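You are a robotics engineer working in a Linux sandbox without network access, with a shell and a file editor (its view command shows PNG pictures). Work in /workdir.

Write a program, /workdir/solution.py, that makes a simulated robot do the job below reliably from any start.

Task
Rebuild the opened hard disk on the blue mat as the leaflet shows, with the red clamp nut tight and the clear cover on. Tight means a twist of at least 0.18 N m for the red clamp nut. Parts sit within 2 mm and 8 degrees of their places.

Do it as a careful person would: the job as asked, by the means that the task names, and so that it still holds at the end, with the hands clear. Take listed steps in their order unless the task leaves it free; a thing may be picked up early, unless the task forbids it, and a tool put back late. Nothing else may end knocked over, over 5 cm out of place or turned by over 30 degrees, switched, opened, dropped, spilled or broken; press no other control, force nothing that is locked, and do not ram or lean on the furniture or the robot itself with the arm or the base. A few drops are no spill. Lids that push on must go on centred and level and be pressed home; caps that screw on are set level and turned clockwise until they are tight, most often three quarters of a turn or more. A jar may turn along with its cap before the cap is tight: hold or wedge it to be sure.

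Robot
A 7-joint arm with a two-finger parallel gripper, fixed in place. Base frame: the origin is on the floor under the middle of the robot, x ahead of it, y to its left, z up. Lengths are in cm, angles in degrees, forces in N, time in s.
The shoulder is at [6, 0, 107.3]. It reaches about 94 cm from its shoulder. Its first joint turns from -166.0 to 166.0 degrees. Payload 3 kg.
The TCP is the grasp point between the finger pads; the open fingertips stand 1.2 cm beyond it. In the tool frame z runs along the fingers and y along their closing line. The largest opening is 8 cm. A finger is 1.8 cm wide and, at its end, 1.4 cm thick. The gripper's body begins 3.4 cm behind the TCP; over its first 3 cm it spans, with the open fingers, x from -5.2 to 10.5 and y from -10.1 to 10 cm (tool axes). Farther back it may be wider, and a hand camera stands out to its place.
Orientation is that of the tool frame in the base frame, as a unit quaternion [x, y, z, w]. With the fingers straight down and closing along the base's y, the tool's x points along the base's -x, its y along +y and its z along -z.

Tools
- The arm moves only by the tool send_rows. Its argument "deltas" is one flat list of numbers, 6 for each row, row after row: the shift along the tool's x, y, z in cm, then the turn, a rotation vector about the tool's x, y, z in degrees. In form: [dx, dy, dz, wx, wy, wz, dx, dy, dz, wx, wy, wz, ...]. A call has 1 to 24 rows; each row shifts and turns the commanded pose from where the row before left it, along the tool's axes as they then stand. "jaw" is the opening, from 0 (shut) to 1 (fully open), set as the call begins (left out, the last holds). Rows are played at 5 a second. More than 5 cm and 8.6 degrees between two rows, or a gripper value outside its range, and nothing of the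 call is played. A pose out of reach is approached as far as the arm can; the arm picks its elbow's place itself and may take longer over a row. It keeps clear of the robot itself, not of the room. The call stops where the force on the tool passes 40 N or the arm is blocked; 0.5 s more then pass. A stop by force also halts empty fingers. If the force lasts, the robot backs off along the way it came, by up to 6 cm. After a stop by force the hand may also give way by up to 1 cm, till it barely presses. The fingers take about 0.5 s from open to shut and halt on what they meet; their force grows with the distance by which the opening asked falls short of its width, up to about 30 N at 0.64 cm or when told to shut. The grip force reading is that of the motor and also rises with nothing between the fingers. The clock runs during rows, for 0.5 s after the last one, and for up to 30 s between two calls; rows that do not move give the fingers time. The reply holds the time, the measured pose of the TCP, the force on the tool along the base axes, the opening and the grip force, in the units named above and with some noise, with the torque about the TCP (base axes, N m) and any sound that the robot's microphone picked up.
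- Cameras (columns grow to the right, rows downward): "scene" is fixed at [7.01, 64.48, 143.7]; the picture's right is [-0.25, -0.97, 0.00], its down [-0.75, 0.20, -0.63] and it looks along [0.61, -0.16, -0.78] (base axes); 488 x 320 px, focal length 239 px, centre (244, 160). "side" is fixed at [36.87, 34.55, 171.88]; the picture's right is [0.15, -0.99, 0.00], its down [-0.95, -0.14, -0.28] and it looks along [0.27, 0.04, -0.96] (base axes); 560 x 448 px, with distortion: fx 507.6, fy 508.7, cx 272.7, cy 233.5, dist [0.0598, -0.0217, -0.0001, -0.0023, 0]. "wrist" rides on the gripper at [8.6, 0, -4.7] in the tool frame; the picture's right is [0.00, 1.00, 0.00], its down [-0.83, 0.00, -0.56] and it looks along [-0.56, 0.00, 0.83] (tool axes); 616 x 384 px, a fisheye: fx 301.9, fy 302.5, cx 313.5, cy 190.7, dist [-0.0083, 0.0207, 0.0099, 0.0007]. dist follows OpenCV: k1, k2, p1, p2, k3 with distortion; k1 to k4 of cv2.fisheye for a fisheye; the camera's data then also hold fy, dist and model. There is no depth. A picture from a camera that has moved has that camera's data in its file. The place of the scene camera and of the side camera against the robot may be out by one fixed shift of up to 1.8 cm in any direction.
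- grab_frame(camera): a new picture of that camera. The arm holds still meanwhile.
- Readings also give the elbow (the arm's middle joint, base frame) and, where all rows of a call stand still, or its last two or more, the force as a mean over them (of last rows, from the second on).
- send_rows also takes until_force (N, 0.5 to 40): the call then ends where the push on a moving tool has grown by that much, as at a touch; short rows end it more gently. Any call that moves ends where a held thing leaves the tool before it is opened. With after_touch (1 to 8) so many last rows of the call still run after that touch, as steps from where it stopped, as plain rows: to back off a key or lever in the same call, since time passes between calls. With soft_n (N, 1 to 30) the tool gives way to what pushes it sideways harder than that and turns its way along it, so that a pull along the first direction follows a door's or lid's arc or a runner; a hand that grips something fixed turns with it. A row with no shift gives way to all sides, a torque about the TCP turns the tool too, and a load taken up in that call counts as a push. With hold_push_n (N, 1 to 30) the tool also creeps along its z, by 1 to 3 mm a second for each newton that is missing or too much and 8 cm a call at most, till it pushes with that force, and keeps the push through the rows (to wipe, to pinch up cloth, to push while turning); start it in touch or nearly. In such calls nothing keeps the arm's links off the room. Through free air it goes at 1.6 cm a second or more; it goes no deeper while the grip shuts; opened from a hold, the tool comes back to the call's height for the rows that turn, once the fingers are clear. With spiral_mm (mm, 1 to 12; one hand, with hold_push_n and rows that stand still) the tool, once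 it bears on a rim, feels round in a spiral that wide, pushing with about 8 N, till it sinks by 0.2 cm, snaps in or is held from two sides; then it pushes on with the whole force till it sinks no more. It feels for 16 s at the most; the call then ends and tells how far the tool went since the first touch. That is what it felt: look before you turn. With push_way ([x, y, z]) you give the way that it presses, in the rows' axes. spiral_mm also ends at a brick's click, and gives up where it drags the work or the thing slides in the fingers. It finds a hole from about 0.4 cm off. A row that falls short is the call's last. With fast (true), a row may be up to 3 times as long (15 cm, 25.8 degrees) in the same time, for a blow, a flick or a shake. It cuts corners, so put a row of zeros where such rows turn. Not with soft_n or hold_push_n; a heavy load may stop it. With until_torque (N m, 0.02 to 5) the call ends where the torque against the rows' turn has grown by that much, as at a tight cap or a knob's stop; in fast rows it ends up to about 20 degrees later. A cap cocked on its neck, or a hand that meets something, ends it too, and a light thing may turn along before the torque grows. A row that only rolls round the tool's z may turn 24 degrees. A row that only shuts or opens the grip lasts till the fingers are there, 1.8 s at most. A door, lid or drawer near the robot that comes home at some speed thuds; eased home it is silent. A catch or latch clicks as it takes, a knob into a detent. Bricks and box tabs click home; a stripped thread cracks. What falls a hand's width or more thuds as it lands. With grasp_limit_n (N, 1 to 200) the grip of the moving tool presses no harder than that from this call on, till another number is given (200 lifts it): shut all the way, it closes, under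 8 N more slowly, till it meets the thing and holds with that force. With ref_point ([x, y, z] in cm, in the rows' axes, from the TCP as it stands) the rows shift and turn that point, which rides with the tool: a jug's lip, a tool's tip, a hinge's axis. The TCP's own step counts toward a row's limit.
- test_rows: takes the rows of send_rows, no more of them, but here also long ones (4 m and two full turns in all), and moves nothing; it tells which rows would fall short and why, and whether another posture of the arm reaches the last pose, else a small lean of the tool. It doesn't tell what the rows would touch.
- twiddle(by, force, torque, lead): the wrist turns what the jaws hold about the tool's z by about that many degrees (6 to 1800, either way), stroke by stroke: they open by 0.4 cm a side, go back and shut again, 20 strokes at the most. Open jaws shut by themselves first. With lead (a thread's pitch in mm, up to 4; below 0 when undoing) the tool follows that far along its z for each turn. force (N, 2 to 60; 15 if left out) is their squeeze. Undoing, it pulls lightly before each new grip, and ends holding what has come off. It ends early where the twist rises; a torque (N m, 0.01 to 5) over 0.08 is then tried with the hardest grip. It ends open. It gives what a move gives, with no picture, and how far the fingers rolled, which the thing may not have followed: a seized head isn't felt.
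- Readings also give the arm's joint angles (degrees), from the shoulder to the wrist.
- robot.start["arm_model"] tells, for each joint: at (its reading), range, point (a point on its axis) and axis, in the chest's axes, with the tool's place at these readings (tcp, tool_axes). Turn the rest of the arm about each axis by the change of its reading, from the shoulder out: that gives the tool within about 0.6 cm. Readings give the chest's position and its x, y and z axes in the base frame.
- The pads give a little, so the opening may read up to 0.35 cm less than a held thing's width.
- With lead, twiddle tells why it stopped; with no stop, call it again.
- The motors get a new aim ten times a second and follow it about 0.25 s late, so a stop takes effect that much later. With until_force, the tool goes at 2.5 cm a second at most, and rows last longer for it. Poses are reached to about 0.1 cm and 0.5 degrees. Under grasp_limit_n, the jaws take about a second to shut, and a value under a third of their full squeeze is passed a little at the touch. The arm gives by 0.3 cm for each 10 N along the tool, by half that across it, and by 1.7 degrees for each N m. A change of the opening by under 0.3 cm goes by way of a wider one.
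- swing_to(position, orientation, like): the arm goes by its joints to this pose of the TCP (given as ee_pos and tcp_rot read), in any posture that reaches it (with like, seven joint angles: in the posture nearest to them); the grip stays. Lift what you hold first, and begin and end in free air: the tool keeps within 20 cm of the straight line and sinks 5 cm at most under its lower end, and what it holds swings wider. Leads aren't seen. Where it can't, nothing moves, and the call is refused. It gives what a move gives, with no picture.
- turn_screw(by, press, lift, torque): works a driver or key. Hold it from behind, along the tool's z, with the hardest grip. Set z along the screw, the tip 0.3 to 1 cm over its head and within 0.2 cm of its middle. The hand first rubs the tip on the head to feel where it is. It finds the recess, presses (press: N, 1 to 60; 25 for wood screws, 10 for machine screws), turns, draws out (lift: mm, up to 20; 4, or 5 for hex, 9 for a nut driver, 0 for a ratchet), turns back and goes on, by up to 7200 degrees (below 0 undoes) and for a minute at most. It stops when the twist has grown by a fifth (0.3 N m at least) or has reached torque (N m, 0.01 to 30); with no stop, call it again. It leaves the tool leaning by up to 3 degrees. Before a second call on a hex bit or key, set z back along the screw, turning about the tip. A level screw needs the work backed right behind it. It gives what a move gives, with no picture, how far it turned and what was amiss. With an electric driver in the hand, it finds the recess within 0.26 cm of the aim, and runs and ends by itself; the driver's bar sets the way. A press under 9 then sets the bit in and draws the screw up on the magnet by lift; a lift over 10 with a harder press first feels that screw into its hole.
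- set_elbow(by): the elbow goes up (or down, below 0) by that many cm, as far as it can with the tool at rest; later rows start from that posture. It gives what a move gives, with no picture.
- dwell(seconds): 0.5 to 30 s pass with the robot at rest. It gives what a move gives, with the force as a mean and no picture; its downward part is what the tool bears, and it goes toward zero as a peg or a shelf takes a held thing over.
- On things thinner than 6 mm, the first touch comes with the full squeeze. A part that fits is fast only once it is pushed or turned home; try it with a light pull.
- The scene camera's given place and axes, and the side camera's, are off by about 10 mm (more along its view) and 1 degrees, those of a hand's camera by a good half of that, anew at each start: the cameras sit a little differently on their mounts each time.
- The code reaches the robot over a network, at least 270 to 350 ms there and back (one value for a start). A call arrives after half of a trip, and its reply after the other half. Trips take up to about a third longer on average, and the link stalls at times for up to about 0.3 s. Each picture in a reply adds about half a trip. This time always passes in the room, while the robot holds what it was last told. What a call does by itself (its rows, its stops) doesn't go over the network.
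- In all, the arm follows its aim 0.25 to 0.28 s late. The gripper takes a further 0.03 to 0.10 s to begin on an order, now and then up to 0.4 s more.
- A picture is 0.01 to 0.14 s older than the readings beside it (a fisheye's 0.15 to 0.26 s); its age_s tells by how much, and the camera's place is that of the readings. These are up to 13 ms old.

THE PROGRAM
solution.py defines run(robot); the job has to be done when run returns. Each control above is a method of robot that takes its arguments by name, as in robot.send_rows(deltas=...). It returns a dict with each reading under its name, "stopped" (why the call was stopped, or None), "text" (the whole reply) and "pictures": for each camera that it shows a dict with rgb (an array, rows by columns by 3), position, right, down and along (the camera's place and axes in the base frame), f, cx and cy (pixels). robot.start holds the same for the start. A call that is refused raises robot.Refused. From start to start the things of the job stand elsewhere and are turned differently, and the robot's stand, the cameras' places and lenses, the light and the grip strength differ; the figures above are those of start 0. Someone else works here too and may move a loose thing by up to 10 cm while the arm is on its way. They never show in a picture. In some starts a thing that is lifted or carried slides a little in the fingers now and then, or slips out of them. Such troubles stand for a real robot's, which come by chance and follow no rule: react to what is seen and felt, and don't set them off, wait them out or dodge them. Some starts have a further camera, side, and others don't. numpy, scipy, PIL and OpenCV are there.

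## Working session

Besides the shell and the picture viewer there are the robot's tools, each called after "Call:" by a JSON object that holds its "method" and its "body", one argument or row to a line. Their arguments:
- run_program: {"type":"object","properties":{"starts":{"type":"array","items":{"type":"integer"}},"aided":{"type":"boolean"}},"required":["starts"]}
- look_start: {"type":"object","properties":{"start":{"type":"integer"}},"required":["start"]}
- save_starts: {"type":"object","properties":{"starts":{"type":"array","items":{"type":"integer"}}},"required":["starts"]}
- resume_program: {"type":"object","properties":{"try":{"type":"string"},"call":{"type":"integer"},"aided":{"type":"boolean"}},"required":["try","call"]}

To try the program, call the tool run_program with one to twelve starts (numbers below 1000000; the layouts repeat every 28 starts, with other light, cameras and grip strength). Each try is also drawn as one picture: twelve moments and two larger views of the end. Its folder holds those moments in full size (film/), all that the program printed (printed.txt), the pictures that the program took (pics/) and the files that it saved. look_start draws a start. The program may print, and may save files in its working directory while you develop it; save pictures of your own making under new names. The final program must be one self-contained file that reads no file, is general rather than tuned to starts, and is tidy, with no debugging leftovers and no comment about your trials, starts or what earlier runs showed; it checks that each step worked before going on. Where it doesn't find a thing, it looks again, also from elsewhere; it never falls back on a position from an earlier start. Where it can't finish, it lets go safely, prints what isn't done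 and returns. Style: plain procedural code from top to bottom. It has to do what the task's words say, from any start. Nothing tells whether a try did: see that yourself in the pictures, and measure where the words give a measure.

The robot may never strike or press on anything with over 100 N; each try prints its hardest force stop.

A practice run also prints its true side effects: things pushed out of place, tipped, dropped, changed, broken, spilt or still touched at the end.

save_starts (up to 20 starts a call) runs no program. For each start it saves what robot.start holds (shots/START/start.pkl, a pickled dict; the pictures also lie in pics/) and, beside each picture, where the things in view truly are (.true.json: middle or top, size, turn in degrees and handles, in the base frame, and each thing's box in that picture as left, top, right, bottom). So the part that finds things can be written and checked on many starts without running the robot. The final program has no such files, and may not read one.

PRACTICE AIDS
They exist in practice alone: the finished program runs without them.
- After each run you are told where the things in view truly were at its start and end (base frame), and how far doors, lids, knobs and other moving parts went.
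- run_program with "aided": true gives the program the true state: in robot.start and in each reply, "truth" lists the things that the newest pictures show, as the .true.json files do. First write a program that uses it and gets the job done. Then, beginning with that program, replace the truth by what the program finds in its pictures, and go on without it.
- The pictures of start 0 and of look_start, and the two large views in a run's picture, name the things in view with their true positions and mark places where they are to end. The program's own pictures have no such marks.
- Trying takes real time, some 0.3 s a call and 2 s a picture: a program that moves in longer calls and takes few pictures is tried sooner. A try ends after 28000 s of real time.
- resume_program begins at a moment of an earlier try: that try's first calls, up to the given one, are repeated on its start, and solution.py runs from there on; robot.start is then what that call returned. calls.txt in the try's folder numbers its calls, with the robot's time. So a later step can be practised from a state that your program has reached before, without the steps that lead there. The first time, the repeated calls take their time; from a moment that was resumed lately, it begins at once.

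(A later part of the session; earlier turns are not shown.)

View /workdir/tmp/m2.png

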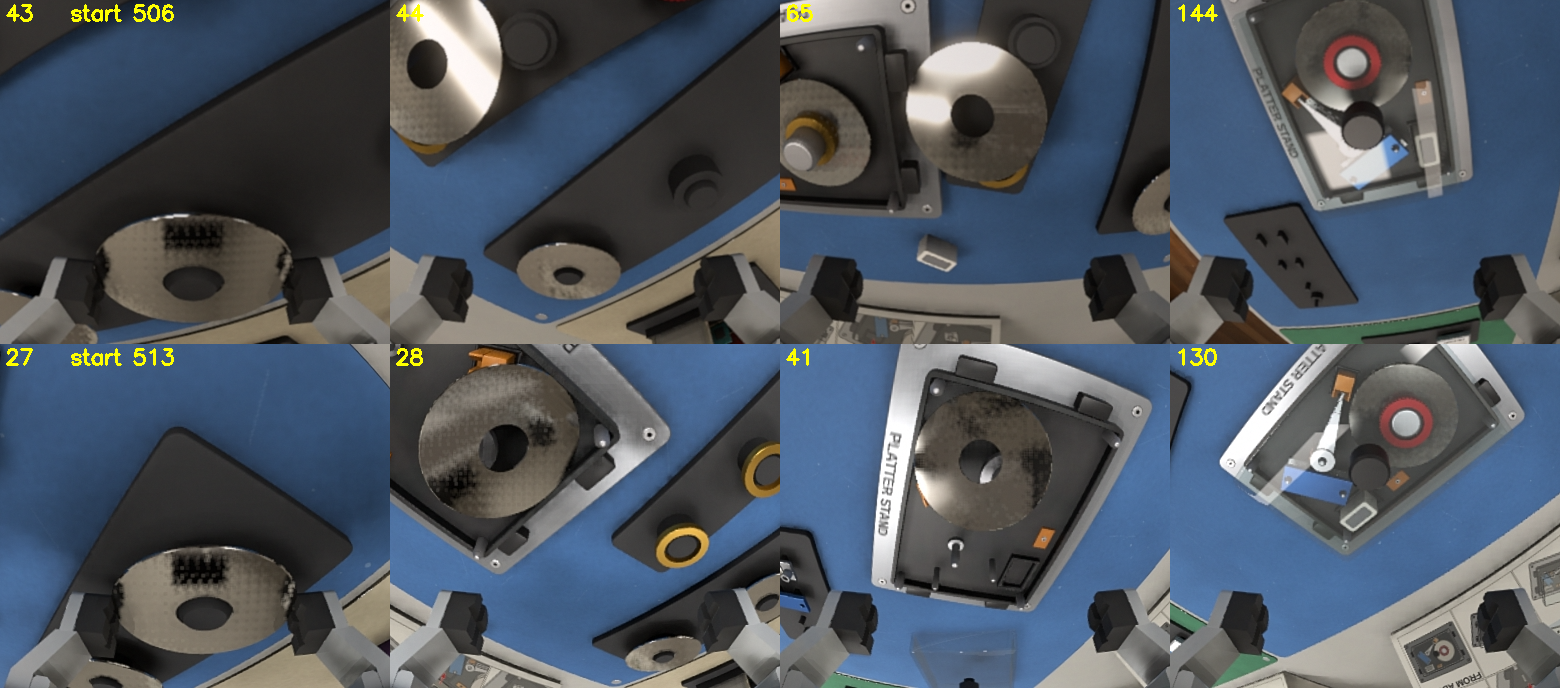

